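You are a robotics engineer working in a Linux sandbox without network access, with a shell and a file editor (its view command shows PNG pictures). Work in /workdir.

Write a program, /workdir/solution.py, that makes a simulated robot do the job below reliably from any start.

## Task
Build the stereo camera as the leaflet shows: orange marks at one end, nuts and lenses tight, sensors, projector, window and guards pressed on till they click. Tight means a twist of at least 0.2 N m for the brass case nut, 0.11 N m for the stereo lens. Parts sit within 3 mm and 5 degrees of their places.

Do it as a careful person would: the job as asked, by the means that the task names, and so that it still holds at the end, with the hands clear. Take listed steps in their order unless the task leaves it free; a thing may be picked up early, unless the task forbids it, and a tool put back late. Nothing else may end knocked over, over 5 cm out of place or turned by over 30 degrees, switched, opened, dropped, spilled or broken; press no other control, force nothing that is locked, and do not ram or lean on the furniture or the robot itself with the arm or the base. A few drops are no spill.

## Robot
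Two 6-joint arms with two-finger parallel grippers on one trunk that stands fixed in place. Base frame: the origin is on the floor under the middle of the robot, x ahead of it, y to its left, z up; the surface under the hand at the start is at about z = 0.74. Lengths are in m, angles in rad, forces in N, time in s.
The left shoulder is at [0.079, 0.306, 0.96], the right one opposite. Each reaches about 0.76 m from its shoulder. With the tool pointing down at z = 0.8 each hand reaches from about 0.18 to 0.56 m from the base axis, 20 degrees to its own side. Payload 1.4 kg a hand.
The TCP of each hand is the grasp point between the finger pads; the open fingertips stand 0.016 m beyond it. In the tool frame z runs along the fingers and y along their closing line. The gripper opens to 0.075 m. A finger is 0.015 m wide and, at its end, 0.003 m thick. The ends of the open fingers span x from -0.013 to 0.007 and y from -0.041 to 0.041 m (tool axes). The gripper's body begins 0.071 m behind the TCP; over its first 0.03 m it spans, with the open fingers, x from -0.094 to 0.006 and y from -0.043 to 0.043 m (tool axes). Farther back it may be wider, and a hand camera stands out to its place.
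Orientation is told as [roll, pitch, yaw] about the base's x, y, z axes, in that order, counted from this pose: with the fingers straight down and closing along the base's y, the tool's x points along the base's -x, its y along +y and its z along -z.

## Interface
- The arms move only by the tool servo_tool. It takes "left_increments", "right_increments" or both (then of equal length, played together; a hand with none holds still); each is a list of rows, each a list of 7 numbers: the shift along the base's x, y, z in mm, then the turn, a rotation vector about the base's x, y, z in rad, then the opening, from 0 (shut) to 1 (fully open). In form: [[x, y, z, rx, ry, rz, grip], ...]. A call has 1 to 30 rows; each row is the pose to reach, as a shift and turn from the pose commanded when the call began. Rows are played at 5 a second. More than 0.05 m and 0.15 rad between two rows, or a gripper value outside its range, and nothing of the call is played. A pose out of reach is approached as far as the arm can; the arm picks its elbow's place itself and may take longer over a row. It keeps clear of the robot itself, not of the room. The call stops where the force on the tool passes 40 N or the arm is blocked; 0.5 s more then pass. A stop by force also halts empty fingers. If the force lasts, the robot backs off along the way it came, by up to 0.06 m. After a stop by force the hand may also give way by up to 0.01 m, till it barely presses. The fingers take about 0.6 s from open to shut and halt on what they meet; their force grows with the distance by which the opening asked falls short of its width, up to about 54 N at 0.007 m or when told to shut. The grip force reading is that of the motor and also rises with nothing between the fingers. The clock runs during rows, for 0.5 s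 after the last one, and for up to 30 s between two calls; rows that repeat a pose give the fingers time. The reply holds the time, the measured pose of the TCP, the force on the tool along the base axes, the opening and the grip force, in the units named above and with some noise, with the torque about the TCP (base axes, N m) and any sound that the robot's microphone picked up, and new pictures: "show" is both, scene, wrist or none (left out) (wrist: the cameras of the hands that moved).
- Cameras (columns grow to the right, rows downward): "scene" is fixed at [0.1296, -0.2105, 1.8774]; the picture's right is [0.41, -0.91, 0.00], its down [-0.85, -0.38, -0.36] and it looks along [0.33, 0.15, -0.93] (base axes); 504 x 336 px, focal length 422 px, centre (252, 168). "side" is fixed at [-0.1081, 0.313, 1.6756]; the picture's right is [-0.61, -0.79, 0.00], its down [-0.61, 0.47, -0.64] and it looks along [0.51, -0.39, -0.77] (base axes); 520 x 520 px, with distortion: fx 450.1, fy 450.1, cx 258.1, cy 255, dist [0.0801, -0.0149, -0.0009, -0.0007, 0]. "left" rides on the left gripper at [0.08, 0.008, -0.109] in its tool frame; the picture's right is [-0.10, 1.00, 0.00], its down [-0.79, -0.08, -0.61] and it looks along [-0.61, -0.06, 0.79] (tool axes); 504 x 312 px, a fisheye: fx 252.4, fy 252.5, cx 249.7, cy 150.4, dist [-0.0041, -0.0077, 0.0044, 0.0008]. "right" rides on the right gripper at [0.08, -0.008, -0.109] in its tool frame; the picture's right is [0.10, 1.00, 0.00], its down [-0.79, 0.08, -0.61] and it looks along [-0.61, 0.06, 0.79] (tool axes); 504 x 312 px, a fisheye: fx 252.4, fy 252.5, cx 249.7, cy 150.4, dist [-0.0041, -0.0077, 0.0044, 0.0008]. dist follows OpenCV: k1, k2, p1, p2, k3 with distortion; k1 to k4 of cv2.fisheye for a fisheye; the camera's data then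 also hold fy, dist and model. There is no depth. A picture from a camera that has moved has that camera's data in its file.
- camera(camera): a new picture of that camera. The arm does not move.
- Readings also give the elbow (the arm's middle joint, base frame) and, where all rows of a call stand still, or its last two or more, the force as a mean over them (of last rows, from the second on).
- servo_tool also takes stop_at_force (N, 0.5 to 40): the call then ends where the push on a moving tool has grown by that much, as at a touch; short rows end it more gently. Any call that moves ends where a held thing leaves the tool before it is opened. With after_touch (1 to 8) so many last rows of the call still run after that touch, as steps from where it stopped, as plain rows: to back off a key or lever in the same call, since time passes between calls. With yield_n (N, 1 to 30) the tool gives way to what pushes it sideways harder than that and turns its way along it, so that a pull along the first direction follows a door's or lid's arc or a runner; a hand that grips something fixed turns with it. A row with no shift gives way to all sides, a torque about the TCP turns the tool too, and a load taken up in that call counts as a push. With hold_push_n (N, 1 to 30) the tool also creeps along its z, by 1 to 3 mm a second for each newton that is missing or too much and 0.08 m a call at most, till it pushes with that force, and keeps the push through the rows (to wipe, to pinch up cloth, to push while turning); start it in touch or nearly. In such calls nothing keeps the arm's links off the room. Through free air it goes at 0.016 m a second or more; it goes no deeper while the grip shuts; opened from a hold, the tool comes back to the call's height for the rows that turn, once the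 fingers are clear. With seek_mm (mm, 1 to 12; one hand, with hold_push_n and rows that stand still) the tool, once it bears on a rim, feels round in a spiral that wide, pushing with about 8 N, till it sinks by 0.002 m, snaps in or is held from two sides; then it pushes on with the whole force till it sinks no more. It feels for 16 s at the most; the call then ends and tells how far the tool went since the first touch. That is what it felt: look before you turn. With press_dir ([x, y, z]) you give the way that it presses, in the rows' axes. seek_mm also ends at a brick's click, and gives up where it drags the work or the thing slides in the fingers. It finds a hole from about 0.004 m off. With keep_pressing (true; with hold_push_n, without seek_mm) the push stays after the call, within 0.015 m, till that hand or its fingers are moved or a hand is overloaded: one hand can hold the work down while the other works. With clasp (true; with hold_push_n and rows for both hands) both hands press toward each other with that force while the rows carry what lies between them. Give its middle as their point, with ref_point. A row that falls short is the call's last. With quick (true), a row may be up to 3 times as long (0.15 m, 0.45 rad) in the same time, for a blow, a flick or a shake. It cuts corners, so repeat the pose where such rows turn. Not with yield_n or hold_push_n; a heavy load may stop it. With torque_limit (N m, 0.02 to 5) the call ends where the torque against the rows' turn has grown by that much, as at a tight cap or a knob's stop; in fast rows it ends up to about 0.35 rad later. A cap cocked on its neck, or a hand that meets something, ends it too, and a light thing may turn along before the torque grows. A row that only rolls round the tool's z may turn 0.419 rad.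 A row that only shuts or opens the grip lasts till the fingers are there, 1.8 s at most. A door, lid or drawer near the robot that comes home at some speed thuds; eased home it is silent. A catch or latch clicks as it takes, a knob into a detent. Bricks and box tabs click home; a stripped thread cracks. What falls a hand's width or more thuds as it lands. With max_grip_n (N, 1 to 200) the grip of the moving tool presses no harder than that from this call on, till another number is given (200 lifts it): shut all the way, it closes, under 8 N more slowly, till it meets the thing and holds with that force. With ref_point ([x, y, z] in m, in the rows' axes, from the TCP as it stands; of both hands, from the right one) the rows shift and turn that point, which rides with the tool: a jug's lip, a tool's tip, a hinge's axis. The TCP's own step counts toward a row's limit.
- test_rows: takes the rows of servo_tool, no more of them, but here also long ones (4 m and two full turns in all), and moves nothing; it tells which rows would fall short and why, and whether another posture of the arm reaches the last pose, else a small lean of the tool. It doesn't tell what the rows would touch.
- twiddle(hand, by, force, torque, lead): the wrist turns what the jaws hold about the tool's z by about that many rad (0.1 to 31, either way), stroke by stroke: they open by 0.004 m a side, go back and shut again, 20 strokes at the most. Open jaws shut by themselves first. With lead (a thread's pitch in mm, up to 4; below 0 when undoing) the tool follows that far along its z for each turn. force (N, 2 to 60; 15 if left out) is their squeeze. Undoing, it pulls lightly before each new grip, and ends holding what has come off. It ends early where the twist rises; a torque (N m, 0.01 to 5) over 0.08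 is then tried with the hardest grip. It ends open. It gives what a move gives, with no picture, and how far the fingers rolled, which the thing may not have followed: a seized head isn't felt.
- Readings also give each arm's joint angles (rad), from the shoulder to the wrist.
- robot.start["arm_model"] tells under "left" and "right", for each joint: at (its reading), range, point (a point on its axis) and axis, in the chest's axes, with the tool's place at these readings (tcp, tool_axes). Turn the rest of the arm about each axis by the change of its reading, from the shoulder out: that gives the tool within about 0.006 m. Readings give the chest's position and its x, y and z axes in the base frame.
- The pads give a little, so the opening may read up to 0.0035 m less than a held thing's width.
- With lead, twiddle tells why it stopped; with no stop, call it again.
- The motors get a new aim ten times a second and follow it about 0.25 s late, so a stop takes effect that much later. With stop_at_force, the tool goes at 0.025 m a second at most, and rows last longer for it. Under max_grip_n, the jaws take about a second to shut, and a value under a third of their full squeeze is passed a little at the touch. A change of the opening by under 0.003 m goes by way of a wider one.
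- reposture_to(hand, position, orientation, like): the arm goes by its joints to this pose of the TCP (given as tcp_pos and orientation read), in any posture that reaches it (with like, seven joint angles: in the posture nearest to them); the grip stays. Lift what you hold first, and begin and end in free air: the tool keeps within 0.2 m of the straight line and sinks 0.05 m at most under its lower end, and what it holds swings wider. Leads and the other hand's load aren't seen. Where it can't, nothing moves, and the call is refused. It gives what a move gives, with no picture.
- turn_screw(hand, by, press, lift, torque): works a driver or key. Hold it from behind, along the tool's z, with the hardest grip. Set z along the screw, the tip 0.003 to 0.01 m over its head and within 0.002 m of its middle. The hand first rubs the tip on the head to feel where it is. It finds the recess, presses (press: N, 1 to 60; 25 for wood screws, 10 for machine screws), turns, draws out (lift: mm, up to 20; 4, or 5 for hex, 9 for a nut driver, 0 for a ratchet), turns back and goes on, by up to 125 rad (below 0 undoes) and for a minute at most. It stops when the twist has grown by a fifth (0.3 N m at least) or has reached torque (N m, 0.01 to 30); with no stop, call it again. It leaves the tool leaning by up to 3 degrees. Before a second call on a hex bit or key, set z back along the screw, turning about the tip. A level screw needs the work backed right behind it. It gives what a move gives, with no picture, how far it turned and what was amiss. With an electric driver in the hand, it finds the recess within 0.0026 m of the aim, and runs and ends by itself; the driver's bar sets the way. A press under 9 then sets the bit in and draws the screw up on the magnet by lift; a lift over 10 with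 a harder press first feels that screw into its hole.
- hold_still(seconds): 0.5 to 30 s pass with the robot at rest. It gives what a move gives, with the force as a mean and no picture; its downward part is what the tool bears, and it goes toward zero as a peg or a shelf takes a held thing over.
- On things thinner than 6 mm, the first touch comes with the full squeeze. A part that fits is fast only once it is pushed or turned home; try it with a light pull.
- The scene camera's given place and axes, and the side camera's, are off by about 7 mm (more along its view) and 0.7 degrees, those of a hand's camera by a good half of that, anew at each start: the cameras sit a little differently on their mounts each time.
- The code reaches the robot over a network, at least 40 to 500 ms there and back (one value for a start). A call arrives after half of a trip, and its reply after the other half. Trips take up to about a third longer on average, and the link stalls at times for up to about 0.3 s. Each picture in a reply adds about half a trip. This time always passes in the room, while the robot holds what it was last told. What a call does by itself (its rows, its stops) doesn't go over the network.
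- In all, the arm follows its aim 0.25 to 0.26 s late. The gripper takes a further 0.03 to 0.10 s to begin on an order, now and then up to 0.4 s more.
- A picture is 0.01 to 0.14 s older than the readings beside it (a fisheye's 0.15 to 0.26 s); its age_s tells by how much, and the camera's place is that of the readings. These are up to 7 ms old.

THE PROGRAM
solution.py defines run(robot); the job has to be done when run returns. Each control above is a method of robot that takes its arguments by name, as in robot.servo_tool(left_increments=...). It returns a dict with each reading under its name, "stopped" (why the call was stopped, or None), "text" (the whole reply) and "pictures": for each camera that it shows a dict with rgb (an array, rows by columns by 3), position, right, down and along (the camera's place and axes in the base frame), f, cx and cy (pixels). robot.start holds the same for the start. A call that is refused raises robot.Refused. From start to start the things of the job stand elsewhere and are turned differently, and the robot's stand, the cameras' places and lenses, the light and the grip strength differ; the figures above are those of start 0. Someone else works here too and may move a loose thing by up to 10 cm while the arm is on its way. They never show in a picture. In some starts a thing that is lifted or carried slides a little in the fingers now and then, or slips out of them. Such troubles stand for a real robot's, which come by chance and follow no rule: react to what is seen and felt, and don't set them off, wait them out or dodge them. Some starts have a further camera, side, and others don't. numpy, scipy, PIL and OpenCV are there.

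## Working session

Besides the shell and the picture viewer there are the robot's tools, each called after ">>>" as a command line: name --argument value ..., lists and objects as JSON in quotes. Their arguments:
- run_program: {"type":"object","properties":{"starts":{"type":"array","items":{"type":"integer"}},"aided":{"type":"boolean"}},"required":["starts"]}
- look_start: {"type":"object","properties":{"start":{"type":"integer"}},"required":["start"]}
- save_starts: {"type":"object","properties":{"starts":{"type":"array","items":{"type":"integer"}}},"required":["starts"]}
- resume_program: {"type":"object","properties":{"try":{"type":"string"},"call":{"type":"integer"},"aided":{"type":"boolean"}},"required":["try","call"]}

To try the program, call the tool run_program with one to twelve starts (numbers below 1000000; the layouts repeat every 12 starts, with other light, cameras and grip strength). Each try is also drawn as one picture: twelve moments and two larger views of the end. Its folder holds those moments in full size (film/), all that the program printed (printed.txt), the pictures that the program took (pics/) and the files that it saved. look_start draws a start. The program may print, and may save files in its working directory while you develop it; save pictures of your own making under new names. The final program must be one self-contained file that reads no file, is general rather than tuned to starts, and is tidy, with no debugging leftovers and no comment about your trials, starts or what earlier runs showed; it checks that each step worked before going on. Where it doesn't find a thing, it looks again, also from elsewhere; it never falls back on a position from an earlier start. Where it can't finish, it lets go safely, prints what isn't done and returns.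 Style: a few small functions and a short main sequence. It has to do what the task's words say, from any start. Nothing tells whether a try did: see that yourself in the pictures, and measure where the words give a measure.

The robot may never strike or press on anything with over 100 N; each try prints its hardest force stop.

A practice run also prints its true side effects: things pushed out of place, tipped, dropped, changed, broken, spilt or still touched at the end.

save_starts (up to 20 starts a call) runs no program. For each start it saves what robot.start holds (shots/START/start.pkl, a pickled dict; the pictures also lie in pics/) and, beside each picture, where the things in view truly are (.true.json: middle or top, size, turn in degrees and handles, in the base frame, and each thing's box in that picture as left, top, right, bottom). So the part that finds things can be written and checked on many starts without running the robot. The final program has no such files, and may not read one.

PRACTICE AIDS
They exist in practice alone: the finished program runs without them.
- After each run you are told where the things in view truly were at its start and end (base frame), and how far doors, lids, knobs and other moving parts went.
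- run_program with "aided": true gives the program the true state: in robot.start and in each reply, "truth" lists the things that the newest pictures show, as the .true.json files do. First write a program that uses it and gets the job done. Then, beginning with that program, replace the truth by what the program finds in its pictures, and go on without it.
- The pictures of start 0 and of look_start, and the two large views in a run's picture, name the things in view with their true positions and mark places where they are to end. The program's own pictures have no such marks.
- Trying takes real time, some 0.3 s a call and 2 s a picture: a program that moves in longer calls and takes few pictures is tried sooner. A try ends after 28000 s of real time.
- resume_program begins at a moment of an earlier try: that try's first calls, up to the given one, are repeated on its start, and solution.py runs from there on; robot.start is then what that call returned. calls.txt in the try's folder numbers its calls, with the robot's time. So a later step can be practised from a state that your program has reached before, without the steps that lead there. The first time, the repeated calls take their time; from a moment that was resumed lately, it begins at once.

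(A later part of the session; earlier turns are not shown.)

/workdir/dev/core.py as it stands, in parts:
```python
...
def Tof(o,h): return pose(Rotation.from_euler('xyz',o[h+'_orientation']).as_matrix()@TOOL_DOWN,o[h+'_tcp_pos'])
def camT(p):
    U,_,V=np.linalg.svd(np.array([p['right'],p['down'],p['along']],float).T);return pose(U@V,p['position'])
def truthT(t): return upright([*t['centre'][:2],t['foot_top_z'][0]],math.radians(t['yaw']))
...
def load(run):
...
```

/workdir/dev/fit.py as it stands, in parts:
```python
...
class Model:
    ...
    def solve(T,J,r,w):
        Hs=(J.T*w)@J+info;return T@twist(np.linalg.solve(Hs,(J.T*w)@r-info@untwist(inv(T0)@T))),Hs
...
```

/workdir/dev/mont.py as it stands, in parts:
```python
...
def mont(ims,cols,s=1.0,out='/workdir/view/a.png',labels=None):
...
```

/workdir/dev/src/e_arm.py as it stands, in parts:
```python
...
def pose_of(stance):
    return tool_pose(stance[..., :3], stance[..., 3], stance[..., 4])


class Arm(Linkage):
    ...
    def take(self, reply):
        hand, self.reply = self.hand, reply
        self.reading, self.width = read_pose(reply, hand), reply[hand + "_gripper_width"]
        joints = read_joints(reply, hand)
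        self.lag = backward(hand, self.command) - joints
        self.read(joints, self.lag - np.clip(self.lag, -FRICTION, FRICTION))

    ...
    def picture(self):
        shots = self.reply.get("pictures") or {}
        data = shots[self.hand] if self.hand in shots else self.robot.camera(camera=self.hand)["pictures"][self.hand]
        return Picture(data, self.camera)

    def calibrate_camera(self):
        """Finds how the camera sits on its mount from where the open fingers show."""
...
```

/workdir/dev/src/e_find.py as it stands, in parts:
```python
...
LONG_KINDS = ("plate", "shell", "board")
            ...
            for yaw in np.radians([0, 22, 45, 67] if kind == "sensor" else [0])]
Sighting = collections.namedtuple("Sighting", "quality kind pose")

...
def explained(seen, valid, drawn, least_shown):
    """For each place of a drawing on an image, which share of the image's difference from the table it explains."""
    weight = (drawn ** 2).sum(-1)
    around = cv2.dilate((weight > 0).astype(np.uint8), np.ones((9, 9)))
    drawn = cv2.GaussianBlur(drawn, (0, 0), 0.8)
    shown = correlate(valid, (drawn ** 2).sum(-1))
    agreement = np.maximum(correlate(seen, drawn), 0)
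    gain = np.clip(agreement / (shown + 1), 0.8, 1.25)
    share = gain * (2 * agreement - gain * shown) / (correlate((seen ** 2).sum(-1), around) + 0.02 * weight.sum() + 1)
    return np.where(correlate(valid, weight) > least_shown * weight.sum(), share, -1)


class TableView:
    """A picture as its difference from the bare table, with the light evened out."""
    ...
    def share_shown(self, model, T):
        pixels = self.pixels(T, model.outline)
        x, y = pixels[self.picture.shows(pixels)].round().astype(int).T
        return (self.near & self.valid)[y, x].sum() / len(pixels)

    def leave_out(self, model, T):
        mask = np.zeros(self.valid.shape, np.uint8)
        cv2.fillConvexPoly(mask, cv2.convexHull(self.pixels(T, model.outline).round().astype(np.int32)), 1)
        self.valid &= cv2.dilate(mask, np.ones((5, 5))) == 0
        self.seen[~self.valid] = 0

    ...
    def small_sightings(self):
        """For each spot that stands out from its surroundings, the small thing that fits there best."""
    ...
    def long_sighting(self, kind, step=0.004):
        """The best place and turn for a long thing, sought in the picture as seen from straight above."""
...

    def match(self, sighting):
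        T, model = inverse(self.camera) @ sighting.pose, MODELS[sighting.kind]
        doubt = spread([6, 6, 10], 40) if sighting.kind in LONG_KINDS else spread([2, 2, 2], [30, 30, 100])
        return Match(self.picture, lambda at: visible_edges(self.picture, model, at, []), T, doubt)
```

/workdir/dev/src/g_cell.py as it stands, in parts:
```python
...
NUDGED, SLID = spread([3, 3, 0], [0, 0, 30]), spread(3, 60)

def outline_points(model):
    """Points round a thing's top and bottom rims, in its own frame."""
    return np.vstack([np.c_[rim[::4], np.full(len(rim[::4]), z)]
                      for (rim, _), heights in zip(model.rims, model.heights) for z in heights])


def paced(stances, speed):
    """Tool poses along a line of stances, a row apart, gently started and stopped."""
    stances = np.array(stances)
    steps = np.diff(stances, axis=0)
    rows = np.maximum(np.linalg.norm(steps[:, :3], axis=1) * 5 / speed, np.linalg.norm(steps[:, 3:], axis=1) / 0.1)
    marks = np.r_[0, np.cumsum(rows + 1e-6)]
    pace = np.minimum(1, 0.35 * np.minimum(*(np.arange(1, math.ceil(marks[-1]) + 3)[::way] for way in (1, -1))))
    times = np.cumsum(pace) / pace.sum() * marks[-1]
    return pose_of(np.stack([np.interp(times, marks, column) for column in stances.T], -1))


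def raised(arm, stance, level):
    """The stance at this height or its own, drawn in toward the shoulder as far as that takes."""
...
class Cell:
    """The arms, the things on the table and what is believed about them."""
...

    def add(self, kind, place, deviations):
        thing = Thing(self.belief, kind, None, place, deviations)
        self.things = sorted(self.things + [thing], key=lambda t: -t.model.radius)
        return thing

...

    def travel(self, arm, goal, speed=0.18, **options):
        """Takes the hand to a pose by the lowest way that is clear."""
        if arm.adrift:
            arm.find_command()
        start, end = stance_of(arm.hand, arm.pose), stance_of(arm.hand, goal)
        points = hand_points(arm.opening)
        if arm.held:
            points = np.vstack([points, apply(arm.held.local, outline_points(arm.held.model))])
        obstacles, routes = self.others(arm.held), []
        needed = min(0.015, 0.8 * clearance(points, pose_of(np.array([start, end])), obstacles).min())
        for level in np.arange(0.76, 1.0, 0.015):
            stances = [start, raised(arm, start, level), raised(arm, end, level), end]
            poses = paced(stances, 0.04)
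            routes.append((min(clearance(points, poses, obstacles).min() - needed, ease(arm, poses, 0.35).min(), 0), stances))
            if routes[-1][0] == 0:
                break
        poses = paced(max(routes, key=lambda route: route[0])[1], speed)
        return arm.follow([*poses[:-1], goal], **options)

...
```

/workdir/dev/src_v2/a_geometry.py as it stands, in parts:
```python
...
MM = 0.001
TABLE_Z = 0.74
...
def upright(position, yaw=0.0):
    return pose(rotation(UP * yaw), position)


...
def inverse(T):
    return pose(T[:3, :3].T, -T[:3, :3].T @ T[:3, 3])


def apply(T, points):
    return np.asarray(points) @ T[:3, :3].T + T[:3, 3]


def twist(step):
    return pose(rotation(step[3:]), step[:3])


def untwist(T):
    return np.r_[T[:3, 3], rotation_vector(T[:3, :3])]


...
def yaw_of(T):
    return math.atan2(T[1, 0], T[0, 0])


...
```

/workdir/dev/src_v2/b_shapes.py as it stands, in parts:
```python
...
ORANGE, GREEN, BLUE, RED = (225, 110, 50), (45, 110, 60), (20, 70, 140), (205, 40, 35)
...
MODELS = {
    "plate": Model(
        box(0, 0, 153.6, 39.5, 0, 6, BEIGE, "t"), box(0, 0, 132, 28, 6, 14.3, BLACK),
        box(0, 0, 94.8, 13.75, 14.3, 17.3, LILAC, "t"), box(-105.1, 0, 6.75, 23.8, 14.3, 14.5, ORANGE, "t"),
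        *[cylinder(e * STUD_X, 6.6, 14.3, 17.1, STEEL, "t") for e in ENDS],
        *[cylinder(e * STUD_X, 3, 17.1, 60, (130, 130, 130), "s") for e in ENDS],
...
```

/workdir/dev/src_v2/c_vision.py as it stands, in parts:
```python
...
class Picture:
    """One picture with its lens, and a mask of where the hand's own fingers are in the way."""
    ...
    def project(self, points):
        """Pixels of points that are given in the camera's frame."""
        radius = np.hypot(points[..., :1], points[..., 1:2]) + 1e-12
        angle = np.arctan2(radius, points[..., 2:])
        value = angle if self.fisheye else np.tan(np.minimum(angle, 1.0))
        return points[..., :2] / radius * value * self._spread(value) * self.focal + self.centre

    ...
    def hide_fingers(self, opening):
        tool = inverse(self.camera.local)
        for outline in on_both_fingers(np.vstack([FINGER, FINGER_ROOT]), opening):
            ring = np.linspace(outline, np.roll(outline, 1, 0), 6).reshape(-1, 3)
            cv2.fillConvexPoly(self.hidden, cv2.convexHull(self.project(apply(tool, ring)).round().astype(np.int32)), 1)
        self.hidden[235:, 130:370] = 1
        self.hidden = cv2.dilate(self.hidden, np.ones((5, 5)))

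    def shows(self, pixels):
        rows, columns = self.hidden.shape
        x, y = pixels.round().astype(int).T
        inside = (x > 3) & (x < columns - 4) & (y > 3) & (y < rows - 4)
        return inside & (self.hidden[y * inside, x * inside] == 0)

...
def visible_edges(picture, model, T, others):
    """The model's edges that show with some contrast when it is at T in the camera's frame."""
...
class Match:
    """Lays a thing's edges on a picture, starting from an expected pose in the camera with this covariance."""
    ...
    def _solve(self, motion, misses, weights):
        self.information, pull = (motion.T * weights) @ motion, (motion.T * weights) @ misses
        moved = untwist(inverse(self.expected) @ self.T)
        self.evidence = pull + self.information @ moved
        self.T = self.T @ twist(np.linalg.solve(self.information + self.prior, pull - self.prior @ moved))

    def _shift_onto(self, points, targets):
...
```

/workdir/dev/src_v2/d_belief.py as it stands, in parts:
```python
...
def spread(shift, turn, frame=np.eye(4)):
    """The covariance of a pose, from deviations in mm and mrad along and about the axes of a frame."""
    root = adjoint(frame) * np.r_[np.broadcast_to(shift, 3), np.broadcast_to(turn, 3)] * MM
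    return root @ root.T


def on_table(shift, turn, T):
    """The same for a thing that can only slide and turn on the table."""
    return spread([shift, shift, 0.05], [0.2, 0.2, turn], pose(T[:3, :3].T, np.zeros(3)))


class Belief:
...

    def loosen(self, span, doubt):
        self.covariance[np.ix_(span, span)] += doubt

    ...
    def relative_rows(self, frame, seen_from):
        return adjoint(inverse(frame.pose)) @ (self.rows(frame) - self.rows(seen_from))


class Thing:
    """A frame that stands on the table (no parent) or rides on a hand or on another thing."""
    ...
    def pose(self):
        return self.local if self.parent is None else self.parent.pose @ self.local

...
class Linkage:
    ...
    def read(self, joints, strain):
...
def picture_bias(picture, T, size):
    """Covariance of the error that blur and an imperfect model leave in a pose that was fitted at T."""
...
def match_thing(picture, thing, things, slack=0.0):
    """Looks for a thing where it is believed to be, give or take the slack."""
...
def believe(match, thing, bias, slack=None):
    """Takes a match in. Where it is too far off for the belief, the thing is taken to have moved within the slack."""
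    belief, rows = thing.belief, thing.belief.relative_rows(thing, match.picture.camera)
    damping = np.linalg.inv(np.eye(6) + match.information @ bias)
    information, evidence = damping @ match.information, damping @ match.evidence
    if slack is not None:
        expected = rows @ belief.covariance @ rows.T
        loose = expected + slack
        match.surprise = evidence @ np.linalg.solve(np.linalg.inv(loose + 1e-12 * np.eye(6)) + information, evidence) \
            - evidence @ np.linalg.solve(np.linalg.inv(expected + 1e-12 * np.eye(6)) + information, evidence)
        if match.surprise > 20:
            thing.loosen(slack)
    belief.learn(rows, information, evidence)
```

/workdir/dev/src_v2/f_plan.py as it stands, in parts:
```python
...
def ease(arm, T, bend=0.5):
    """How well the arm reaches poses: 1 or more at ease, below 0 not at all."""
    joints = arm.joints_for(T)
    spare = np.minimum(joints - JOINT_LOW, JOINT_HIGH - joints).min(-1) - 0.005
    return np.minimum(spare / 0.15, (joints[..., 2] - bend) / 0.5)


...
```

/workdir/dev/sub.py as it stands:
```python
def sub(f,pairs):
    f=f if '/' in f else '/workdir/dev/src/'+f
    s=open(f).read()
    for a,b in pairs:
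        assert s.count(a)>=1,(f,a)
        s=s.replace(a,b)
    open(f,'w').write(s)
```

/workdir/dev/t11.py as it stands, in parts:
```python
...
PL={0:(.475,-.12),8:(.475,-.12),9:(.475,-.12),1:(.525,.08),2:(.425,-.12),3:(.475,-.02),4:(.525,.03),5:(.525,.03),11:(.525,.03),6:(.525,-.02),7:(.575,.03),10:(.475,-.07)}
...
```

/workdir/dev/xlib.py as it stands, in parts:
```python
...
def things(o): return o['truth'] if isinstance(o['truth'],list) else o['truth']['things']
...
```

```bash
cd /workdir; cat > dev/t25.py <<'E'
import pickle,numpy as np,collections
np.set_printoptions(precision=2,suppress=True,linewidth=200)
R=pickle.load(open('/tmp/det36.pkl','rb'))+pickle.load(open('/tmp/det42.pkl','rb'))
P=[0,5,25,50,75,95,100]
for kind in ('plate','shell','board','sensor','projector','spacer','nut','window','lens','guard'):
    rs=[r for r in R if r['kind']==kind]
    good=lambda r:(r['d'][0]<.06 and abs(r['d'][1])<15) if len(r['d'])==2 else (r['d'][0]<.05)
    for g in (True,False):
        x=[r for r in rs if good(r)==g]
        if x: print(kind,g,len(x),'q',np.nanpercentile([r['q'] for r in x],P),'score',np.percentile([r['score'] for r in x],P))
    x=sorted([r for r in rs if not good(r) and r['score']>.6],key=lambda r:-r['q'])[:5]
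    print('   worst',[(r['s'],r['h'][0],r['k'],round(float(r['q']),2),round(float(r['score']),2),r['d'][-1] if len(r['d'])==3 and r['d'][1]<.05 else np.round(r['d'][:2],2).tolist()) for r in x])
E
python dev/t25.py
```

```text
plate True 70 q [0.21 0.39 0.54 0.61 0.67 0.73 0.77] score [0.45 0.57 0.81 0.93 0.97 0.99 0.99]
plate False 98 q [-0.22  0.08  0.36  0.45  0.51  0.58  0.69] score [0.02 0.05 0.13 0.2  0.28 0.7  0.97]
   worst [(37, 'l', 8, 0.68, 0.97, [0.07, 6.0]), (36, 'r', 10, 0.6, 0.94, [0.02, -180.0]), (37, 'l', 7, 0.59, 0.91, [0.07, 6.0]), (47, 'l', 7, 0.57, 0.69, [0.06, 0.0]), (43, 'r', 15, 0.54, 0.97, [0.06, -6.0])]
shell True 28 q [0.47 0.55 0.66 0.69 0.71 0.75 0.77] score [0.32 0.41 0.89 0.95 0.97 1.   1.  ]
shell False 140 q [-0.49 -0.06  0.27  0.47  0.65  0.71  0.78] score [0.   0.05 0.14 0.2  0.26 0.39 0.78]
   worst [(37, 'r', 0, 0.71, 0.78, [0.07, 0.0])]
board True 42 q [0.44 0.6  0.76 0.79 0.82 0.84 0.85] score [0.45 0.52 0.82 0.85 0.88 0.9  0.91]
board False 126 q [-0.57  0.13  0.49  0.63  0.67  0.77  0.86] score [0.03 0.11 0.19 0.24 0.34 0.49 0.9 ]
   worst [(43, 'l', 8, 0.86, 0.9, [0.06, 2.0]), (47, 'l', 0, 0.82, 0.78, [0.03, 178.0]), (41, 'l', 7, 0.77, 0.77, [0.06, 173.0]), (44, 'l', 6, 0.73, 0.71, [0.03, 175.0]), (36, 'l', 5, 0.64, 0.8, [0.03, -179.0])]
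sensor True 140 q [0.73 0.79 0.85 0.88 0.89 0.91 0.93] score [0.58 0.74 0.96 1.   1.   1.   1.  ]
sensor False 200 q [0.23 0.31 0.57 0.61 0.66 0.81 0.91] score [0.06 0.17 0.35 0.48 0.6  0.88 1.  ]
   worst [(36, 'r', 12, 0.91, 0.95, [0.05, 0.05]), (37, 'r', 0, 0.89, 0.87, [0.06, 0.06]), (36, 'r', 14, 0.89, 1.0, [0.07, 0.07]), (42, 'l', 7, 0.87, 0.98, 'nut'), (43, 'l', 8, 0.87, 0.93, [0.06, 0.06])]
projector True 50 q [0.62 0.71 0.84 0.87 0.88 0.91 0.93] score [0.81 0.85 0.96 0.99 1.   1.   1.  ]
projector False 8 q [0.36 0.36 0.36 0.65 0.86 0.88 0.89] score [0.23 0.24 0.33 0.57 0.93 0.95 0.95]
   worst [(36, 'r', 14, 0.89, 0.95, [0.07, 0.07]), (37, 'l', 5, 0.86, 0.92, [0.05, 0.05]), (43, 'l', 7, 0.84, 0.95, [0.08, 0.07])]
spacer True 153 q [0.18 0.32 0.49 0.56 0.62 0.67 0.72] score [0.25 0.48 0.92 0.98 1.   1.   1.  ]
spacer False 381 q [0.1  0.12 0.19 0.26 0.34 0.44 0.66] score [0.   0.07 0.25 0.34 0.5  0.74 1.  ]
   worst [(36, 'r', 15, 0.66, 1.0, [0.07, 0.06]), (43, 'r', 15, 0.65, 1.0, [0.06, 0.06]), (36, 'l', 7, 0.63, 1.0, [0.06, 0.06]), (36, 'l', 8, 0.62, 0.95, [0.06, 0.06]), (42, 'l', 7, 0.58, 1.0, 'sensor')]
nut True 104 q [0.33 0.46 0.66 0.73 0.76 0.8  0.83] score [0.14 0.79 0.97 1.   1.   1.   1.  ]
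nut False 6 q [0.19 0.21 0.3  0.49 0.69 0.75 0.75] score [0.28 0.3  0.45 0.83 0.93 0.99 1.  ]
   worst [(36, 'r', 14, 0.75, 0.94, [0.08, 0.08]), (37, 'r', 14, 0.73, 0.91, 'sensor'), (40, 'r', 15, 0.56, 0.75, 'sensor'), (36, 'r', 14, 0.19, 1.0, [0.06, 0.06])]
window True 80 q [0.52 0.61 0.86 0.88 0.89 0.9  0.92] score [0.   0.14 0.8  0.9  0.95 1.   1.  ]
window False 551 q [0.14 0.29 0.46 0.54 0.62 0.71 0.9 ] score [0.   0.04 0.17 0.3  0.42 0.74 0.97]
   worst [(36, 'l', 7, 0.9, 0.92, [0.06, 0.06]), (37, 'l', 7, 0.89, 0.86, 'lens'), (36, 'l', 8, 0.89, 0.81, [0.06, 0.06]), (37, 'l', 8, 0.88, 0.7, 'lens'), (43, 'l', 7, 0.88, 0.93, [0.05, 0.05])]
lens True 98 q [0.43 0.8  0.87 0.9  0.91 0.93 0.95] score [0.   0.49 0.85 0.92 0.98 1.   1.  ]
lens False 521 q [0.23 0.5  0.57 0.6  0.65 0.72 0.95] score [0.   0.   0.07 0.25 0.42 0.65 0.98]
   worst [(47, 'l', 8, 0.95, 0.96, [0.05, 0.05]), (43, 'l', 8, 0.94, 0.98, [0.06, 0.06]), (43, 'l', 7, 0.93, 0.95, [0.06, 0.06]), (42, 'l', 7, 0.93, 0.9, [0.05, 0.05]), (42, 'l', 7, 0.93, 0.96, [0.06, 0.06])]
guard True 181 q [0.19 0.41 0.57 0.7  0.8  0.88 0.9 ] score [0.2  0.32 0.63 0.81 0.88 0.94 0.98]
guard False 265 q [0.2  0.32 0.53 0.61 0.66 0.71 0.84] score [0.   0.04 0.1  0.22 0.33 0.5  0.9 ]
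   worst [(42, 'l', 7, 0.84, 0.89, [0.05, 0.05]), (41, 'l', 7, 0.83, 0.62, 'lens'), (43, 'r', 15, 0.78, 0.73, [0.08, 0.06]), (42, 'l', 8, 0.72, 0.9, 'lens'), (47, 'l', 7, 0.71, 0.7, [0.06, 0.06])]
```

```bash
cd /workdir; python - <<'E'
exec(open('/workdir/dev/sub.py').read())
sub('e_find.py',[('gain = np.clip(agreement / (shown + 1), 0.8, 1.25)','gain = np.clip(agreement / (np.abs(shown) + 1), 0.8, 1.25)'),
('''    def match(self, sighting):
        T, model = inverse(self.camera) @ sighting.pose, MODELS[sighting.kind]
        doubt = spread([6, 6, 10], 40) if sighting.kind in LONG_KINDS else spread([2, 2, 2], [30, 30, 100])
        return Match(self.picture, lambda at: visible_edges(self.picture, model, at, []), T, doubt)
''','''    def shows_mark(self, model, T):
        """Whether the orange mark is seen where it should be, which tells the thing's two ends apart."""
        mark = (model.colour == ORANGE).all(1).argmax()
        pixels = self.pixels(T, [[model.middle[mark, 0], y * MM, model.heights[mark, 1]] for y in range(-16, 17, 4)])
        x, y = pixels[self.picture.shows(pixels)].round().astype(int).T
        return (self.seen[y, x, 0] - self.seen[y, x, 2] > 80).sum() > 3

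    def confirm(self, sighting):
        """The match of the sighted thing's edges, or None where the picture doesn't bear the sighting out."""
        model, long = MODELS[sighting.kind], sighting.kind in LONG_KINDS
        if sighting.quality < LEAST_QUALITY[sighting.kind]:
            return None
        match = Match(self.picture, lambda at: visible_edges(self.picture, model, at, []), inverse(self.camera) @ sighting.pose,
                      spread([6, 6, 10], 40) if long else spread(2, [30, 30, 100]))
        return match if match.score > 0.72 and (not long or self.shows_mark(model, self.camera @ match.T)) else None
'''),
('Sighting = ','''LEAST_QUALITY = {"plate": 0.4, "shell": 0.5, "board": 0.5, "sensor": 0.75, "projector": 0.65, "spacer": 0.42, "nut": 0.5,
                 "window": 0.75, "lens": 0.78, "guard": 0.55}
Sighting = '''),
])
sub('d_belief.py',[('''    belief, rows = thing.belief, thing.belief.relative_rows(thing, match.picture.camera)
    damping = np.linalg.inv(np.eye(6) + match.information @ bias)
    information, evidence = damping @ match.information, damping @ match.evidence
''','''    belief, camera = thing.belief, match.picture.camera
    rows, miss = belief.relative_rows(thing, camera), untwist(inverse(thing.pose) @ camera.pose @ match.T)
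    damping = np.linalg.inv(np.eye(6) + match.information @ (bias + np.eye(6) * (0.05 * np.linalg.norm(miss[:3])) ** 2))
    information, evidence = damping @ match.information, damping @ (match.pull + match.information @ miss)
''')])
sub('c_vision.py',[('''        self.information, pull = (motion.T * weights) @ motion, (motion.T * weights) @ misses
        moved = untwist(inverse(self.expected) @ self.T)
        self.evidence = pull + self.information @ moved
        self.T = self.T @ twist(np.linalg.solve(self.information + self.prior, pull - self.prior @ moved))
''','''        self.information, pull = (motion.T * weights) @ motion, (motion.T * weights) @ misses
        step = np.linalg.solve(self.information + self.prior, pull - self.prior @ untwist(inverse(self.expected) @ self.T))
        self.T, self.pull = self.T @ twist(step), pull - self.information @ step
''')])
E
python - <<'E'
s=open('/workdir/dev/src/g_cell.py').read()
a=s.index('def outline_points');b=s.index('def paced')
s=s[:a]+s[b:]
s=s.replace('outline_points(arm.held.model)','arm.held.model.outline')
a=s.index('    def add(self, kind');b=s.index('    def travel')
s=s[:a]+'''    def add(self, kind, place, doubt):
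        thing = Thing(self.belief, kind, None, place, doubt)
        self.things = sorted(self.things + [thing], key=lambda t: -t.model.radius)
        return thing

    def forget(self, thing):
        self.things.remove(thing)
        self.belief.remove(thing)

    def all_of(self, kind):
        return [thing for thing in self.things if thing.kind == kind]

    def others(self, *left_out):
        return [thing for thing in self.things if thing not in left_out]

    def _believe(self, match, thing, slack=None):
        small_and_held = thing.parent in self.arms and thing.kind not in LONG_KINDS
        believe(match, thing, picture_bias(match.picture, match.T, thing.model.extent[0] * (0.7 if small_and_held else 2)), slack)

    def look(self, arm):
        """Updates the belief from the hand camera. Returns for each thing in view whether it was found."""
        self.picture, found = arm.picture(), {}
        self.picture.hide_fingers(arm.width)
        for thing in self.things:
            if np.linalg.norm(thing.position - arm.camera.position) < 0.36 + thing.model.radius:
                slack = SLID if thing.parent in self.arms else NUDGED if thing.parent is None and thing.kind != "plate" else None
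                match = match_thing(self.picture, thing, self.things, 0 if slack is None else slack)
                if match.in_view >= 20:
                    found[thing] = match.score > 0.55 and match.count >= 18
                    if found[thing]:
                        self._believe(match, thing, slack)
        return found

    def scan(self, arm):
        """Looks, and also takes in things that lie in new places and forgets those that have gone."""
        found = self.look(arm)
        for kind in LONG_KINDS:
            known = next(iter(self.all_of(kind)), None)
            if known is None or known.parent is None and found.get(known) is False:
                view = TableView(self.picture)
                match = view.confirm(view.long_sighting(kind))
                if match and known and kind == "plate":
                    self._believe(match, known)
                    found = self.look(arm)
                elif match:
                    known and self.forget(known)
                    found[self._admit(kind, match)] = True
        view = TableView(self.picture)
        loose = [thing for thing in self.things if thing.parent is None and thing.kind not in LONG_KINDS]
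        for thing in self.others(*loose):
            if thing.parent is not None or found.get(thing):
                view.leave_out(thing.model, thing.pose)
        gone = {thing for thing in loose if not found.get(thing) and view.share_shown(thing.model, thing.pose) == 1}
        taken = []
        for sighting in sorted(view.small_sightings(), key=lambda s: -s.quality):
            place = sighting.pose[:3, 3]
            match = all(np.linalg.norm(place - other) > 0.022 for other in taken) and view.confirm(sighting)
            if match:
                taken.append(place)
                there = {thing for thing in loose if np.linalg.norm(thing.position - place) < 0.022}
                same = {thing for thing in there if thing.kind == sighting.kind and found.get(thing)}
                gone |= there - same
                if not same:
                    found[self._admit(sighting.kind, match)] = True
        for thing in gone:
            self.forget(thing)
        return found

    def _admit(self, kind, match):
        seen = match.picture.camera.pose @ match.T
        place = upright([*seen[:2, 3], TABLE_Z], yaw_of(seen))
        thing = self.add(kind, place, on_table(50, 300, place))
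        self._believe(match, thing)
        return thing

'''+s[b:]
open('/workdir/dev/src/g_cell.py','w').write(s)
exec(open('/workdir/dev/sub.py').read())
sub('d_belief.py',[('''    def loosen(self, span, doubt):
        self.cov''','''    def remove(self, member):
        self.members.remove(member)
        self.covariance = np.delete(np.delete(self.covariance, member.span, 0), member.span, 1)
        for other in self.members:
            other.span = other.span - len(member.span) * (other.span > member.span[0])

    def loosen(self, span, doubt):
        self.cov''')])
E
cat > dev/t26.py <<'E'
exec(open('/workdir/dev/core.py').read())
import time
log=[]
_c=TableView.confirm
def confirm(self,g):
    m=_c(self,g);log.append(dict(s=s,h=h,k=k,kind=g.kind,q=g.quality,ok=m is not None,score=m.score if m else 0,pos=g.pose[:3,3]));return m
TableView.confirm=confirm
for s in map(int,sys.argv[1:]):
    L=load(f'016_start{s}');t0=time.time()
    class R: start=L[0][2]
    cell=Cell(R);T={}
    for e in L:
        for t in e[2].get('truth',[]):
            if t['name'].split()[-1] in MODELS: T[t['name'],round(t['centre'][0],2),round(t['centre'][1],2)]=t
    ev=[]
    for arm in cell.arms: arm.calibrate_camera()
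    for order in ((4,3,5),(6,0,1,2)):
      for arm in cell.arms:
        h=arm.hand;ks=[k for k,e in enumerate(L) if h in (e[2].get('pictures') or {})]
        for i in order:
            k=ks[i]
            if k: arm.command=Tof(L[k][2],h)
            arm.take(L[k][2]);before=set(cell.things);f=cell.scan(arm)
            ev.append(f"{h[0]}{k}:"+' '.join('+'+t.kind[:3] for t in cell.things if t not in before)+' '+' '.join('-'+t.kind[:3] for t in before if t not in cell.things))
    P=cell.all_of('plate');tp=[truthT(t) for t in T.values() if 'plate' in t['name']][0];A=tp@inverse(P[0].pose) if P else np.eye(4)
    out=[];left=list(T.values())
    for t in cell.things:
        c=[u for u in left if u['name'].endswith(t.kind)];p=apply(A,t.position)
        u=min(c,key=lambda u:np.linalg.norm(u['centre'][:2]-p[:2])) if c else None
        d=np.linalg.norm(u['centre'][:2]-p[:2]) if c else 9
        if d<.03: left.remove(u);out.append(f'{t.kind[:3]}{d*1000:.0f}')
        else: out.append(f'FALSE {t.kind} {p[:2]}')
    print(s,round(time.time()-t0),'plate off',(A[:3,3]*1000).round(),' '.join(out),'MISSING',[(u['name'],u['centre'][:2]) for u in left]);print('   ',' '.join(ev),flush=True)
pickle.dump(log,open(f'/tmp/scan{sys.argv[1]}.pkl','wb'))
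E
export OMP_NUM_THREADS=1 OPENBLAS_NUM_THREADS=1; (timeout 550 python dev/t26.py 36 37 38 39 40 41 >/tmp/a.txt 2>&1 & timeout 550 python dev/t26.py 42 43 44 45 46 47 > /tmp/b.txt 2>&1; wait); cat /tmp/a.txt /tmp/b.txt
```

```text
36 26 plate off [8. 5. 6.] pla0 she1 boa0 gua0 gua1 len3 len0 pro1 win0 sen0 sen0 nut2 nut1 spa0 spa0 MISSING []
    l6:+pro +win +sen +nut +nut +spa +spa  l5:+boa +win +sen +spa -spa -win l7:+pla +len  r13:+gua +gua +len +pro +sen +nut +spa -sen -nut -pro -spa r12:+she +sen +nut +spa -spa -pro -sen r14:+pro +sen +nut -sen -nut -nut l8:+gua +len -len -gua l0:+pro +sen +nut +spa -sen -pro -nut -nut -spa l3:+sen +spa -sen -spa l4:+sen +sen -sen -sen r15:+nut -nut r0:+gua +spa -spa -gua r10:+win +sen +nut +spa -spa -win -sen r11:+win -win
37 40 plate off [7. 9. 6.] pla0 boa1 gua7 gua5 len10 len4 pro2 win4 sen1 sen7 nut3 nut1 FALSE nut [0.47 0.34] spa1 spa1 MISSING [('camera shell', [0.665, -0.266])]
    l6:+len +pro +win +sen +sen +nut +nut +spa +spa  l5:+pla +boa +pro +spa -spa -win -pro l7:+len +len +win -len r13:+gua +sen -sen r12:  r14:+gua +sen +nut -nut -sen -spa l8:+len -win -len l0:+pro +sen +nut +nut +spa +spa -nut -pro -sen -nut -sen -spa l3:+sen +spa -spa l4:  r15:+sen +nut -sen -nut r0:+gua +gua +len +len +win +sen +nut -len -len -gua -sen -gua r10:+gua +win -win -gua r11: 
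38 28 plate off [-11.  -2.   6.] pla0 she1 boa0 gua1 gua1 len2 len0 pro2 win0 sen4 sen1 nut4 nut5 spa1 spa1 MISSING []
    l6:+pla +pro +sen +sen +spa  l5:+boa +spa  l7:+win +spa -spa r13:+she +gua +sen +sen -spa -sen -sen r12:+sen +spa -sen r14:+pro +spa -pro -spa l8:  l0:+gua +len +pro +win +sen +spa -win -gua -sen -spa -pro l3:+sen +sen +spa -sen -sen -spa l4:  r15:+pro -pro r0:+gua +gua +len +sen +sen +nut +nut +spa -sen -sen -gua -spa r10:+sen +spa +spa -sen -spa -spa r11:+spa -spa
39 24 plate off [6. 7. 6.] pla0 she1 boa1 gua1 gua1 len2 len0 pro4 win1 sen3 sen2 nut3 spa0 spa1 MISSING [('brass case nut', [0.265, 0.233])]
    l6:+len +pro +win +sen +sen +nut +spa +spa  l5:+pla +boa +spa -spa l7:+she  r13:+gua +len +sen +sen +nut -sen -sen r12:+sen +spa -sen -spa r14:+pro +nut -nut -pro l8:+gua -gua l0:+gua +gua +len +pro +win +sen +sen +nut -gua -pro -nut -nut -sen -win -sen -len l3:+sen +sen -spa -sen -sen l4:+spa  r15:+pro +nut +nut -pro -nut r0:+gua +len +len +pro +sen +sen -gua -len -len -pro -sen -nut -sen r10:+spa -spa r11:+spa -spa
40 36 plate off [4. 4. 6.] pla0 she0 gua1 gua0 len1 len0 pro0 win2 sen1 sen1 nut2 nut2 spa1 spa1 MISSING [('main circuit board', [0.695, 0.331])]
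    l6:+gua +len +len +pro +win +sen +sen +nut +spa +spa  l5:+pla +gua +win -win l7:+gua +len -gua -len r13:+she +spa -gua -spa r12:+gua +spa -spa r14:+gua +sen +nut +nut -sen -gua -nut l8:+len -len l0:+gua +len +len +pro +win +sen +sen +nut +nut +spa -gua -len -win -len -pro -sen -sen -nut -nut -spa l3:+win +spa +spa -spa -spa -win l4:  r15:+sen +nut +nut +spa -nut -spa -sen -nut r0:+gua +nut +nut +spa -nut -nut -spa -gua r10:+gua +win -gua -win r11:+gua +win -gua -win
41 24 plate off [-6. -2.  6.] pla0 she1 boa0 gua0 gua1 len1 len1 pro1 win0 sen1 sen2 nut1 nut2 spa1 MISSING [('white spacer', [0.452, -0.047])]
    l6:+gua +len +pro +win +sen +sen +nut +spa  l5:+pla +boa +pro +win +spa +spa -pro -win -spa l7:+gua +len +nut  r13:+sen +nut -nut -sen r12:+she +sen -sen r14:+gua +sen -nut -sen -gua l8:+gua +len -gua -len l0:+pro +sen +nut -pro -sen -nut l3:+pro +nut -pro l4:  r15:+sen +sen +nut -nut -sen -sen r0:+gua +sen +nut +spa +spa -sen -spa -nut -spa -gua r10:+win +spa -spa -win -spa r11:+spa -spa
42 27 plate off [3. 3. 6.] pla0 she0 boa1 gua1 gua1 len0 len6 pro1 win0 sen1 sen2 nut1 spa2 MISSING [('white spacer', [0.461, 0.233]), ('brass case nut', [0.326, 0.282])]
    l6:+pro +win +sen +sen +nut +nut +spa  l5:+pla +boa +pro +win -win -pro l7:+gua +len +len +spa  r13:+gua +len +sen +nut +spa -len -nut -spa -sen r12:+she +sen +nut +spa -sen -spa -nut r14:+sen +nut -nut -sen l8:+gua -gua l0:+pro +sen +sen +nut +spa -pro -nut -nut -spa -sen -sen l3:+sen +spa +spa -spa -spa -sen l4:+spa -spa r15:+sen +nut +nut -nut -spa -sen r0:+gua +len +len +sen +nut +spa -sen -gua -spa -len -nut -nut -len r10:+len +win +spa -len -win -spa r11: 
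43 40 plate off [13.  1.  6.] pla0 boa1 gua2 gua4 len1 len2 pro1 win3 sen1 sen1 nut0 nut1 spa1 FALSE spacer [0.4 0.1] MISSING [('white spacer', [0.425, 0.143]), ('camera shell', [0.712, -0.324])]
    l6:+win +sen +nut +spa +spa  l5:+pla +pro +nut -win l7:+len +len +pro +win +sen -pro r13:+gua +spa -spa r12:+gua +spa -spa r14:+sen +nut +spa -nut -sen -spa l8:+boa +gua +len +len -len -gua -len l0:+win +sen +spa +spa -win -spa -sen -nut -spa l3:+pro +win +sen +spa -win -sen -spa -pro l4:+sen +nut +spa -sen -spa r15:+spa -spa r0:  r10:+gua +win -gua -win r11:+win -win
44 34 plate off [-4.  0.  6.] pla0 she1 boa0 gua2 gua1 len1 len2 pro1 win0 sen6 sen7 nut2 nut6 spa1 MISSING [('white spacer', [0.638, -0.064])]
    l6:+pro +win +sen +sen +nut +nut +spa  l5:+boa +win -win l7:+pla +len  r13:+sen +sen +nut -sen -nut -sen r12:+sen +sen +nut -sen -sen -nut r14:+nut -nut l8:  l0:+pro +sen +sen +nut +spa -sen -sen -nut -spa -pro l3:+pro +sen +sen +nut +spa -pro -sen -sen -nut -spa l4:+sen -sen -nut r15:+nut +nut -nut r0:+len +sen +sen +nut +spa -sen -sen -nut -spa r10:+she +spa -spa r11:+gua +gua 
45 26 plate off [-4. -1.  6.] pla0 she1 boa0 gua0 gua1 len1 len1 win0 sen3 sen1 nut2 spa1 MISSING [('white spacer', [0.718, 0.231]), ('pattern projector', [0.35, 0.296]), ('brass case nut', [0.34, 0.138])]
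    l6:+boa +pro +sen +sen +nut  l5:  l7:+pla +len +win +spa  r13:+gua +gua +sen +nut +nut +spa -sen -spa -nut r12:+she +sen +nut -sen -nut r14:+pro +spa -spa -pro l8:+win +spa -win -spa l0:+gua +len +pro +win +sen +nut -sen -gua -len -pro -win -nut l3:+sen +sen +nut -sen -sen -nut l4:  r15:+nut -pro -nut r0:+gua +len +len +win +sen +sen +nut +spa -gua -sen -nut -spa -nut -win -sen -len r10:+sen -sen r11:+spa -spa
46 24 plate off [-7.  1.  6.] pla0 she1 boa0 gua1 gua1 len1 len1 pro1 win1 sen2 sen3 nut2 nut5 spa4 spa0 MISSING []
    l6:+boa +sen +sen +nut +spa +spa  l5:+pla +spa -spa l7:+gua +len +win  r13:+gua +sen +nut +spa -sen -spa r12:+she +sen +spa -sen -spa r14:+sen -nut -sen l8:+gua +len -gua -len l0:+pro +sen +nut +spa -sen -nut -spa l3:+pro +sen +nut +spa -sen -spa -pro l4:+sen -sen r15:+sen -sen r0:+gua +len +sen +nut +spa -gua -sen -spa -nut r10:+spa -spa r11: 
47 41 plate off [6. 0. 6.] pla0 she2 boa1 gua1 len1 len1 pro0 win1 sen1 sen1 nut1 nut2 spa1 MISSING [('white spacer', [0.47, 0.086]), ('lens guard', [0.535, -0.35])]
    l6:+pro +win +sen +nut +spa +spa  l5:+pla +sen +spa -spa l7:+len +len +sen +spa -spa -sen r13:+gua +sen +nut -nut -sen r12:+sen +nut +spa -nut -spa -sen r14:+pro +nut -win -pro l8:+gua +len +len +win +sen -len -sen -len l0:+pro +sen +nut -nut -nut -spa -sen -pro l3:+sen +nut +spa -spa -sen l4:+boa +sen -sen r15:+sen -sen r0:+gua +len +win +sen +nut -gua -win -len -sen -nut r10:+win -win -gua r11:+she +gua -gua
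```

```bash
cd /workdir; python - <<'E'
exec(open('/workdir/dev/sub.py').read())
sub('g_cell.py',[('def look(self, arm):','def look(self, arm, reach=0.25):'),('< 0.36 + thing.model.radius','< reach + thing.model.radius'),
('found = self.look(arm)','found = self.look(arm, 0.56)'),
('if not found.get(thing) and view.share_shown','if found.get(thing) is False and view.share_shown'),
('if thing.kind == sighting.kind and found.get(thing)}','if thing.kind == sighting.kind and found.get(thing, True)}')])
E
export OMP_NUM_THREADS=1 OPENBLAS_NUM_THREADS=1; (timeout 550 python dev/t26.py 36 37 38 39 40 41 >/tmp/a.txt 2>&1 & timeout 550 python dev/t26.py 42 43 44 45 46 47 > /tmp/b.txt 2>&1; wait); cat /tmp/a.txt /tmp/b.txt
```

```text
36 25 plate off [-3.  3.  6.] pla0 she1 boa0 gua1 gua1 len0 len5 pro1 win0 sen0 sen0 nut1 nut1 spa0 spa0 MISSING []
    l6:+pro +win +sen +nut +nut +spa +spa  l5:+boa +sen  l7:+pla +len  r13:+gua +gua +len  r12:+she +nut -pro r14:+pro -nut l8:  l0:  l3:  l4:  r15:  r0:  r10:  r11: 
37 31 plate off [4. 9. 6.] pla0 boa0 gua1 gua1 len0 len8 pro1 win0 sen0 sen0 nut0 nut0 spa0 spa1 MISSING [('camera shell', [0.665, -0.266])]
    l6:+len +pro +win +sen +sen +nut +nut +spa +spa  l5:+pla +boa  l7:+len  r13:+gua +gua  r12:  r14:  l8:  l0:  l3:  l4:  r15:  r0:  r10:  r11: 
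38 22 plate off [-12.  -3.   6.] pla0 she1 boa0 gua0 gua1 len1 len0 pro1 win0 sen1 sen0 nut1 nut2 spa0 spa0 MISSING []
    l6:+pla +pro +sen +sen +spa  l5:+boa +spa  l7:+win  r13:+she +gua  r12:  r14:  l8:  l0:+len  l3:  l4:  r15:  r0:+gua +len +nut +nut  r10:  r11: 
39 28 plate off [6. 4. 6.] pla0 she0 boa0 gua1 gua2 len1 len0 pro0 win1 sen0 sen1 nut1 nut1 spa1 spa1 MISSING []
    l6:+len +pro +win +sen +sen +nut +spa +spa  l5:+pla +boa  l7:  r13:+gua +len +nut  r12:+she +spa -spa r14:  l8:  l0:+gua  l3:  l4:  r15:  r0:  r10:  r11: 
40 32 plate off [-0.  4.  6.] pla0 she1 gua0 gua1 len1 len0 pro1 win1 sen1 sen0 nut1 nut1 spa1 spa1 MISSING [('main circuit board', [0.695, 0.331])]
    l6:+gua +len +len +pro +win +sen +sen +nut +spa +spa  l5:+pla +gua  l7:  r13:+she  r12:  r14:+nut  l8:  l0:  l3:  l4:  r15:  r0:  r10:  r11: 
41 23 plate off [ 3. -1.  6.] pla0 she1 boa1 gua0 gua1 len0 len1 pro1 win0 sen1 sen1 nut1 nut0 spa0 spa0 MISSING []
    l6:+gua +len +pro +win +sen +sen +nut +spa  l5:+pla +boa +spa  l7:+gua +len +nut  r13:  r12:+she  r14:  l8:  l0:  l3:  l4:  r15:  r0:  r10:  r11: 
42 25 plate off [2. 3. 6.] pla0 she1 boa1 gua1 gua1 len7 len0 pro1 win0 sen1 sen1 nut1 nut0 spa1 spa1 MISSING []
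    l6:+pro +win +sen +sen +nut +nut +spa  l5:+pla +boa  l7:+gua +len +len +spa  r13:+gua  r12:+she  r14:  l8:  l0:  l3:  l4:  r15:  r0:  r10:  r11: 
43 40 plate off [6. 5. 6.] pla0 boa1 gua1 gua1 len1 len1 pro2 win1 FALSE window [0.46 0.22] sen1 sen1 nut1 nut2 spa0 spa1 FALSE spacer [0.4 0.1] MISSING [('camera shell', [0.712, -0.324])]
    l6:+win +sen +nut +spa +spa  l5:+pla +pro +nut  l7:+len +len +sen  r13:+gua  r12:+gua  r14:  l8:+boa  l0:  l3:  l4:  r15:+win +spa  r0:  r10:  r11: 
44 34 plate off [-7. 11.  6.] pla0 she1 boa0 gua2 gua1 len1 len3 pro1 win1 sen1 sen1 nut0 nut1 spa1 MISSING [('white spacer', [0.638, -0.064])]
    l6:+pro +win +sen +sen +nut +nut +spa  l5:+boa  l7:+pla +len  r13:  r12:  r14:  l8:  l0:  l3:  l4:  r15:  r0:+gua +len  r10:+she  r11:+gua 
45 22 plate off [-4.  1.  6.] pla0 she1 boa0 gua1 gua1 len1 len1 pro1 win0 sen0 sen1 nut1 nut0 spa1 MISSING [('white spacer', [0.718, 0.231])]
    l6:+boa +pro +sen +sen +nut  l5:  l7:+pla +len +win +spa  r13:+gua +gua +nut  r12:+she  r14:  l8:  l0:  l3:  l4:  r15:  r0:+len  r10:  r11: 
46 20 plate off [-7.  2.  6.] pla0 she1 boa0 gua1 gua1 len1 len1 pro1 win1 sen0 sen1 nut2 nut1 spa1 spa1 MISSING []
    l6:+boa +sen +sen +nut +spa +spa  l5:+pla  l7:+gua +len +win  r13:+gua +nut  r12:+she  r14:  l8:  l0:+pro  l3:  l4:  r15:  r0:+len  r10:  r11: 
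47 37 plate off [5. 1. 6.] pla0 she2 boa1 gua2 gua1 len1 len0 pro1 win1 sen1 sen0 nut1 nut1 spa0 spa1 MISSING []
    l6:+pro +win +sen +nut +spa +spa  l5:+pla +sen  l7:+len +len  r13:+gua  r12:  r14:+nut  l8:+gua  l0:  l3:  l4:+boa  r15:  r0:  r10:  r11:+she 
```

```bash
cd /workdir; cat > dev/t27.py <<'E'
exec(open('/workdir/dev/t11.py').read().split("if __name__")[0])
ims=[];step=.0028
xs=np.arange(1.0,0.1,-step);ys=np.arange(.72,-.72,-step)
G=np.stack([*np.meshgrid(xs,ys,indexing='ij'),np.full((len(xs),len(ys)),.74)],-1)
for s in range(12):
    st=pickle.load(open(f'shots/{s+12}/start.pkl','rb'));d=st['pictures']['scene'];p=Picture(d,None)
    px=p.project(apply(inverse(camT(d)),G)).astype(np.float32);im=cv2.remap(d['rgb'][...,::-1].copy(),px,None,cv2.INTER_LINEAR)
    f=lambda x,y:(int((.72-y)/step),int((1.0-x)/step))
    x,y=PL[s]
    for dx in (.15,.2,.25): cv2.line(im,f(x+dx,y+.2),f(x+dx,y-.2),(0,0,255),1)
    for yy in (-.5,.5): cv2.line(im,f(.25,yy),f(.75,yy),(255,0,0),1)
    for xx in (.25,.75): cv2.line(im,f(xx,-.5),f(xx,.5),(255,0,0),1)
    ims.append(im)
mont(ims,3,labels=list(range(12)))
E
python dev/t27.py
```

```text
(no output)
```

View /workdir/view/a.png

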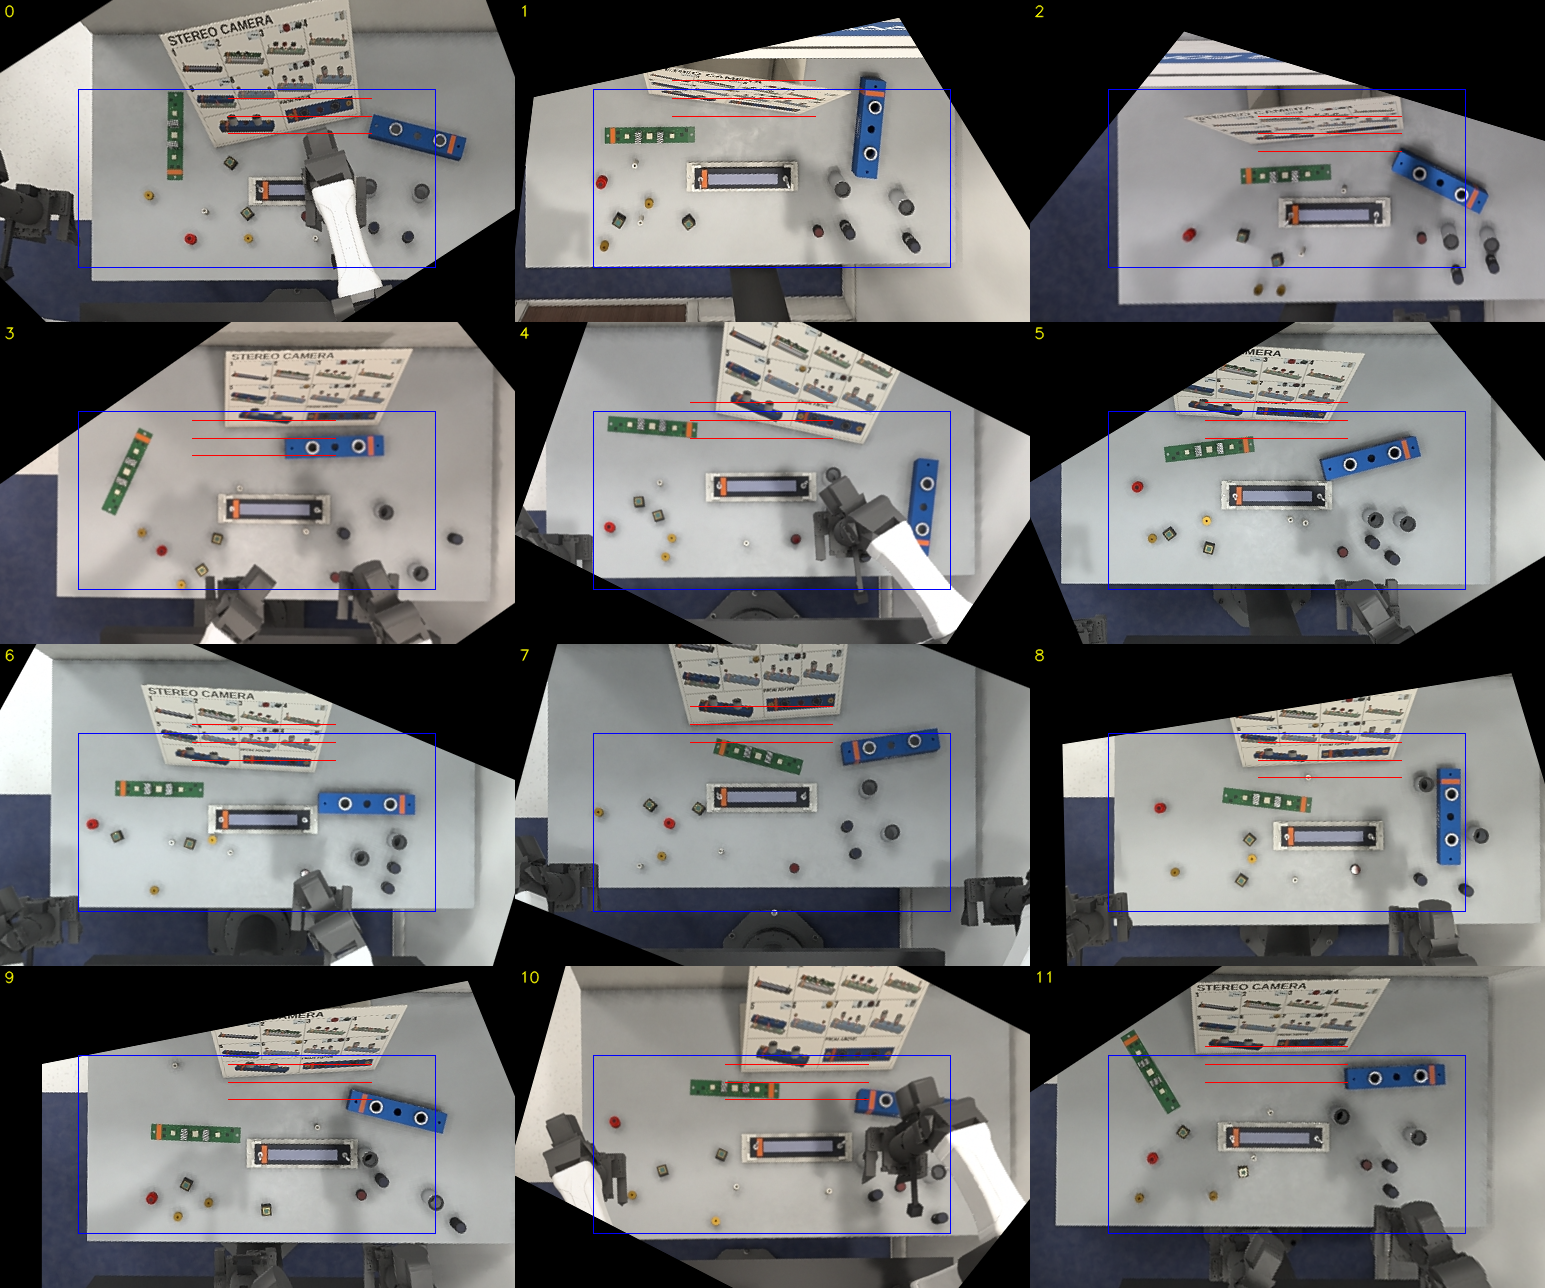

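```bash
cd /workdir; cat > dev/t28.py <<'E'
exec(open('/workdir/dev/t11.py').read().split("if __name__")[0])
class R: start=pickle.load(open(f'shots/0/start.pkl','rb'))
cell=Cell(R);arm=cell.arms[0];p=arm.picture();p.hide_fingers(.075);rng=np.random.default_rng(0)
N=300
small=np.c_[rng.uniform(-.23,.27,N),rng.uniform(-.02,.52,N)]
longs=np.c_[rng.uniform(-.1,.23,N),rng.uniform(-.0,.45,N),rng.uniform(-np.pi,np.pi,N)]
plates=[(.425,-.12),(.425,.12),(.525,.08),(.575,.03),(.575,-.03),(.475,-.02)]
SP=np.array([[x,y,z] for x in(-.015,.015) for y in(-.015,.015) for z in(0,.03)]);LP=np.array([[x,y,.025] for x in np.linspace(-.1,.125,10) for y in(-.02,.02)])
def vis(C,P,lim):
    l=apply(inverse(C),P.reshape(-1,3));d=P.reshape(-1,3)-C[:3,3];n=np.linalg.norm(d,axis=1)
    return (p.shows(p.project(l))&(d[:,2]/n<lim)&(n<.47)).reshape(P.shape[:-1])
W=[]
for px,py in plates:
    S=np.c_[small+[px,py],np.full(N,.74)][:,None]+SP;Lq=np.array([apply(upright([x+px,y+py,.74],a),LP) for x,y,a in longs]);W.append((S,Lq))
C={}
for v in itertools.product(np.arange(-.2,.11,.05),(.0,.1,.2,.3,.4),(.95,1.0),(-.9,-.45,0,.45,.9),(-.25,0,.25,.5)):
    cov=[]
    for (px,py),(S,Lq) in zip(plates,W):
        st=raised(arm,np.array([px+v[0],py+v[1],*v[2:]]),0);T=pose_of(st)
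        if ease(arm,T,.4)<=0 or st[0]<.22: cov=None;break
        Cm=T@arm.camera.local;a=vis(Cm,S,-.68).all(1);b=vis(Cm,Lq,-.58);cov.append(np.r_[a,(b.mean(1)>.8)&b[:,:2].all(1)])
    if cov: C[v]=np.concatenate(cov)
print(len(C));seen=np.zeros(2*N*len(plates));sel=[]
for i in range(10):
    v=max(C,key=lambda v:(C[v]*.15**seen).sum());seen+=C[v];s=seen.reshape(-1,2,N);print(np.array(v),(s>0).mean((0,2)),(s>1).mean((0,2)))
E
time python dev/t28.py
```

```text
988
[-0.05  0.3   0.95  0.   -0.25] [0.33 0.28] [0. 0.]
[-0.05  0.3   0.95 -0.9  -0.25] [0.53 0.45] [0.15 0.09]
[0.05 0.2  0.95 0.   0.  ] [0.63 0.64] [0.26 0.16]
[0.05 0.1  0.95 0.9  0.  ] [0.71 0.75] [0.37 0.27]
[-0.05  0.3   0.95  0.9  -0.25] [0.75 0.81] [0.43 0.39]
[-0.    0.2   0.95 -0.9   0.  ] [0.77 0.87] [0.51 0.49]
[ 0.05  0.3   0.95 -0.9   0.  ] [0.8  0.88] [0.56 0.58]
[0.05 0.3  0.95 0.9  0.  ] [0.82 0.89] [0.62 0.66]
[-0.05  0.1   0.95 -0.9   0.  ] [0.83 0.92] [0.64 0.71]
[-0.05  0.4   0.95 -0.9  -0.25] [0.84 0.92] [0.72 0.74]
real	0m9.288s
user	0m8.804s
sys	0m0.132s
```

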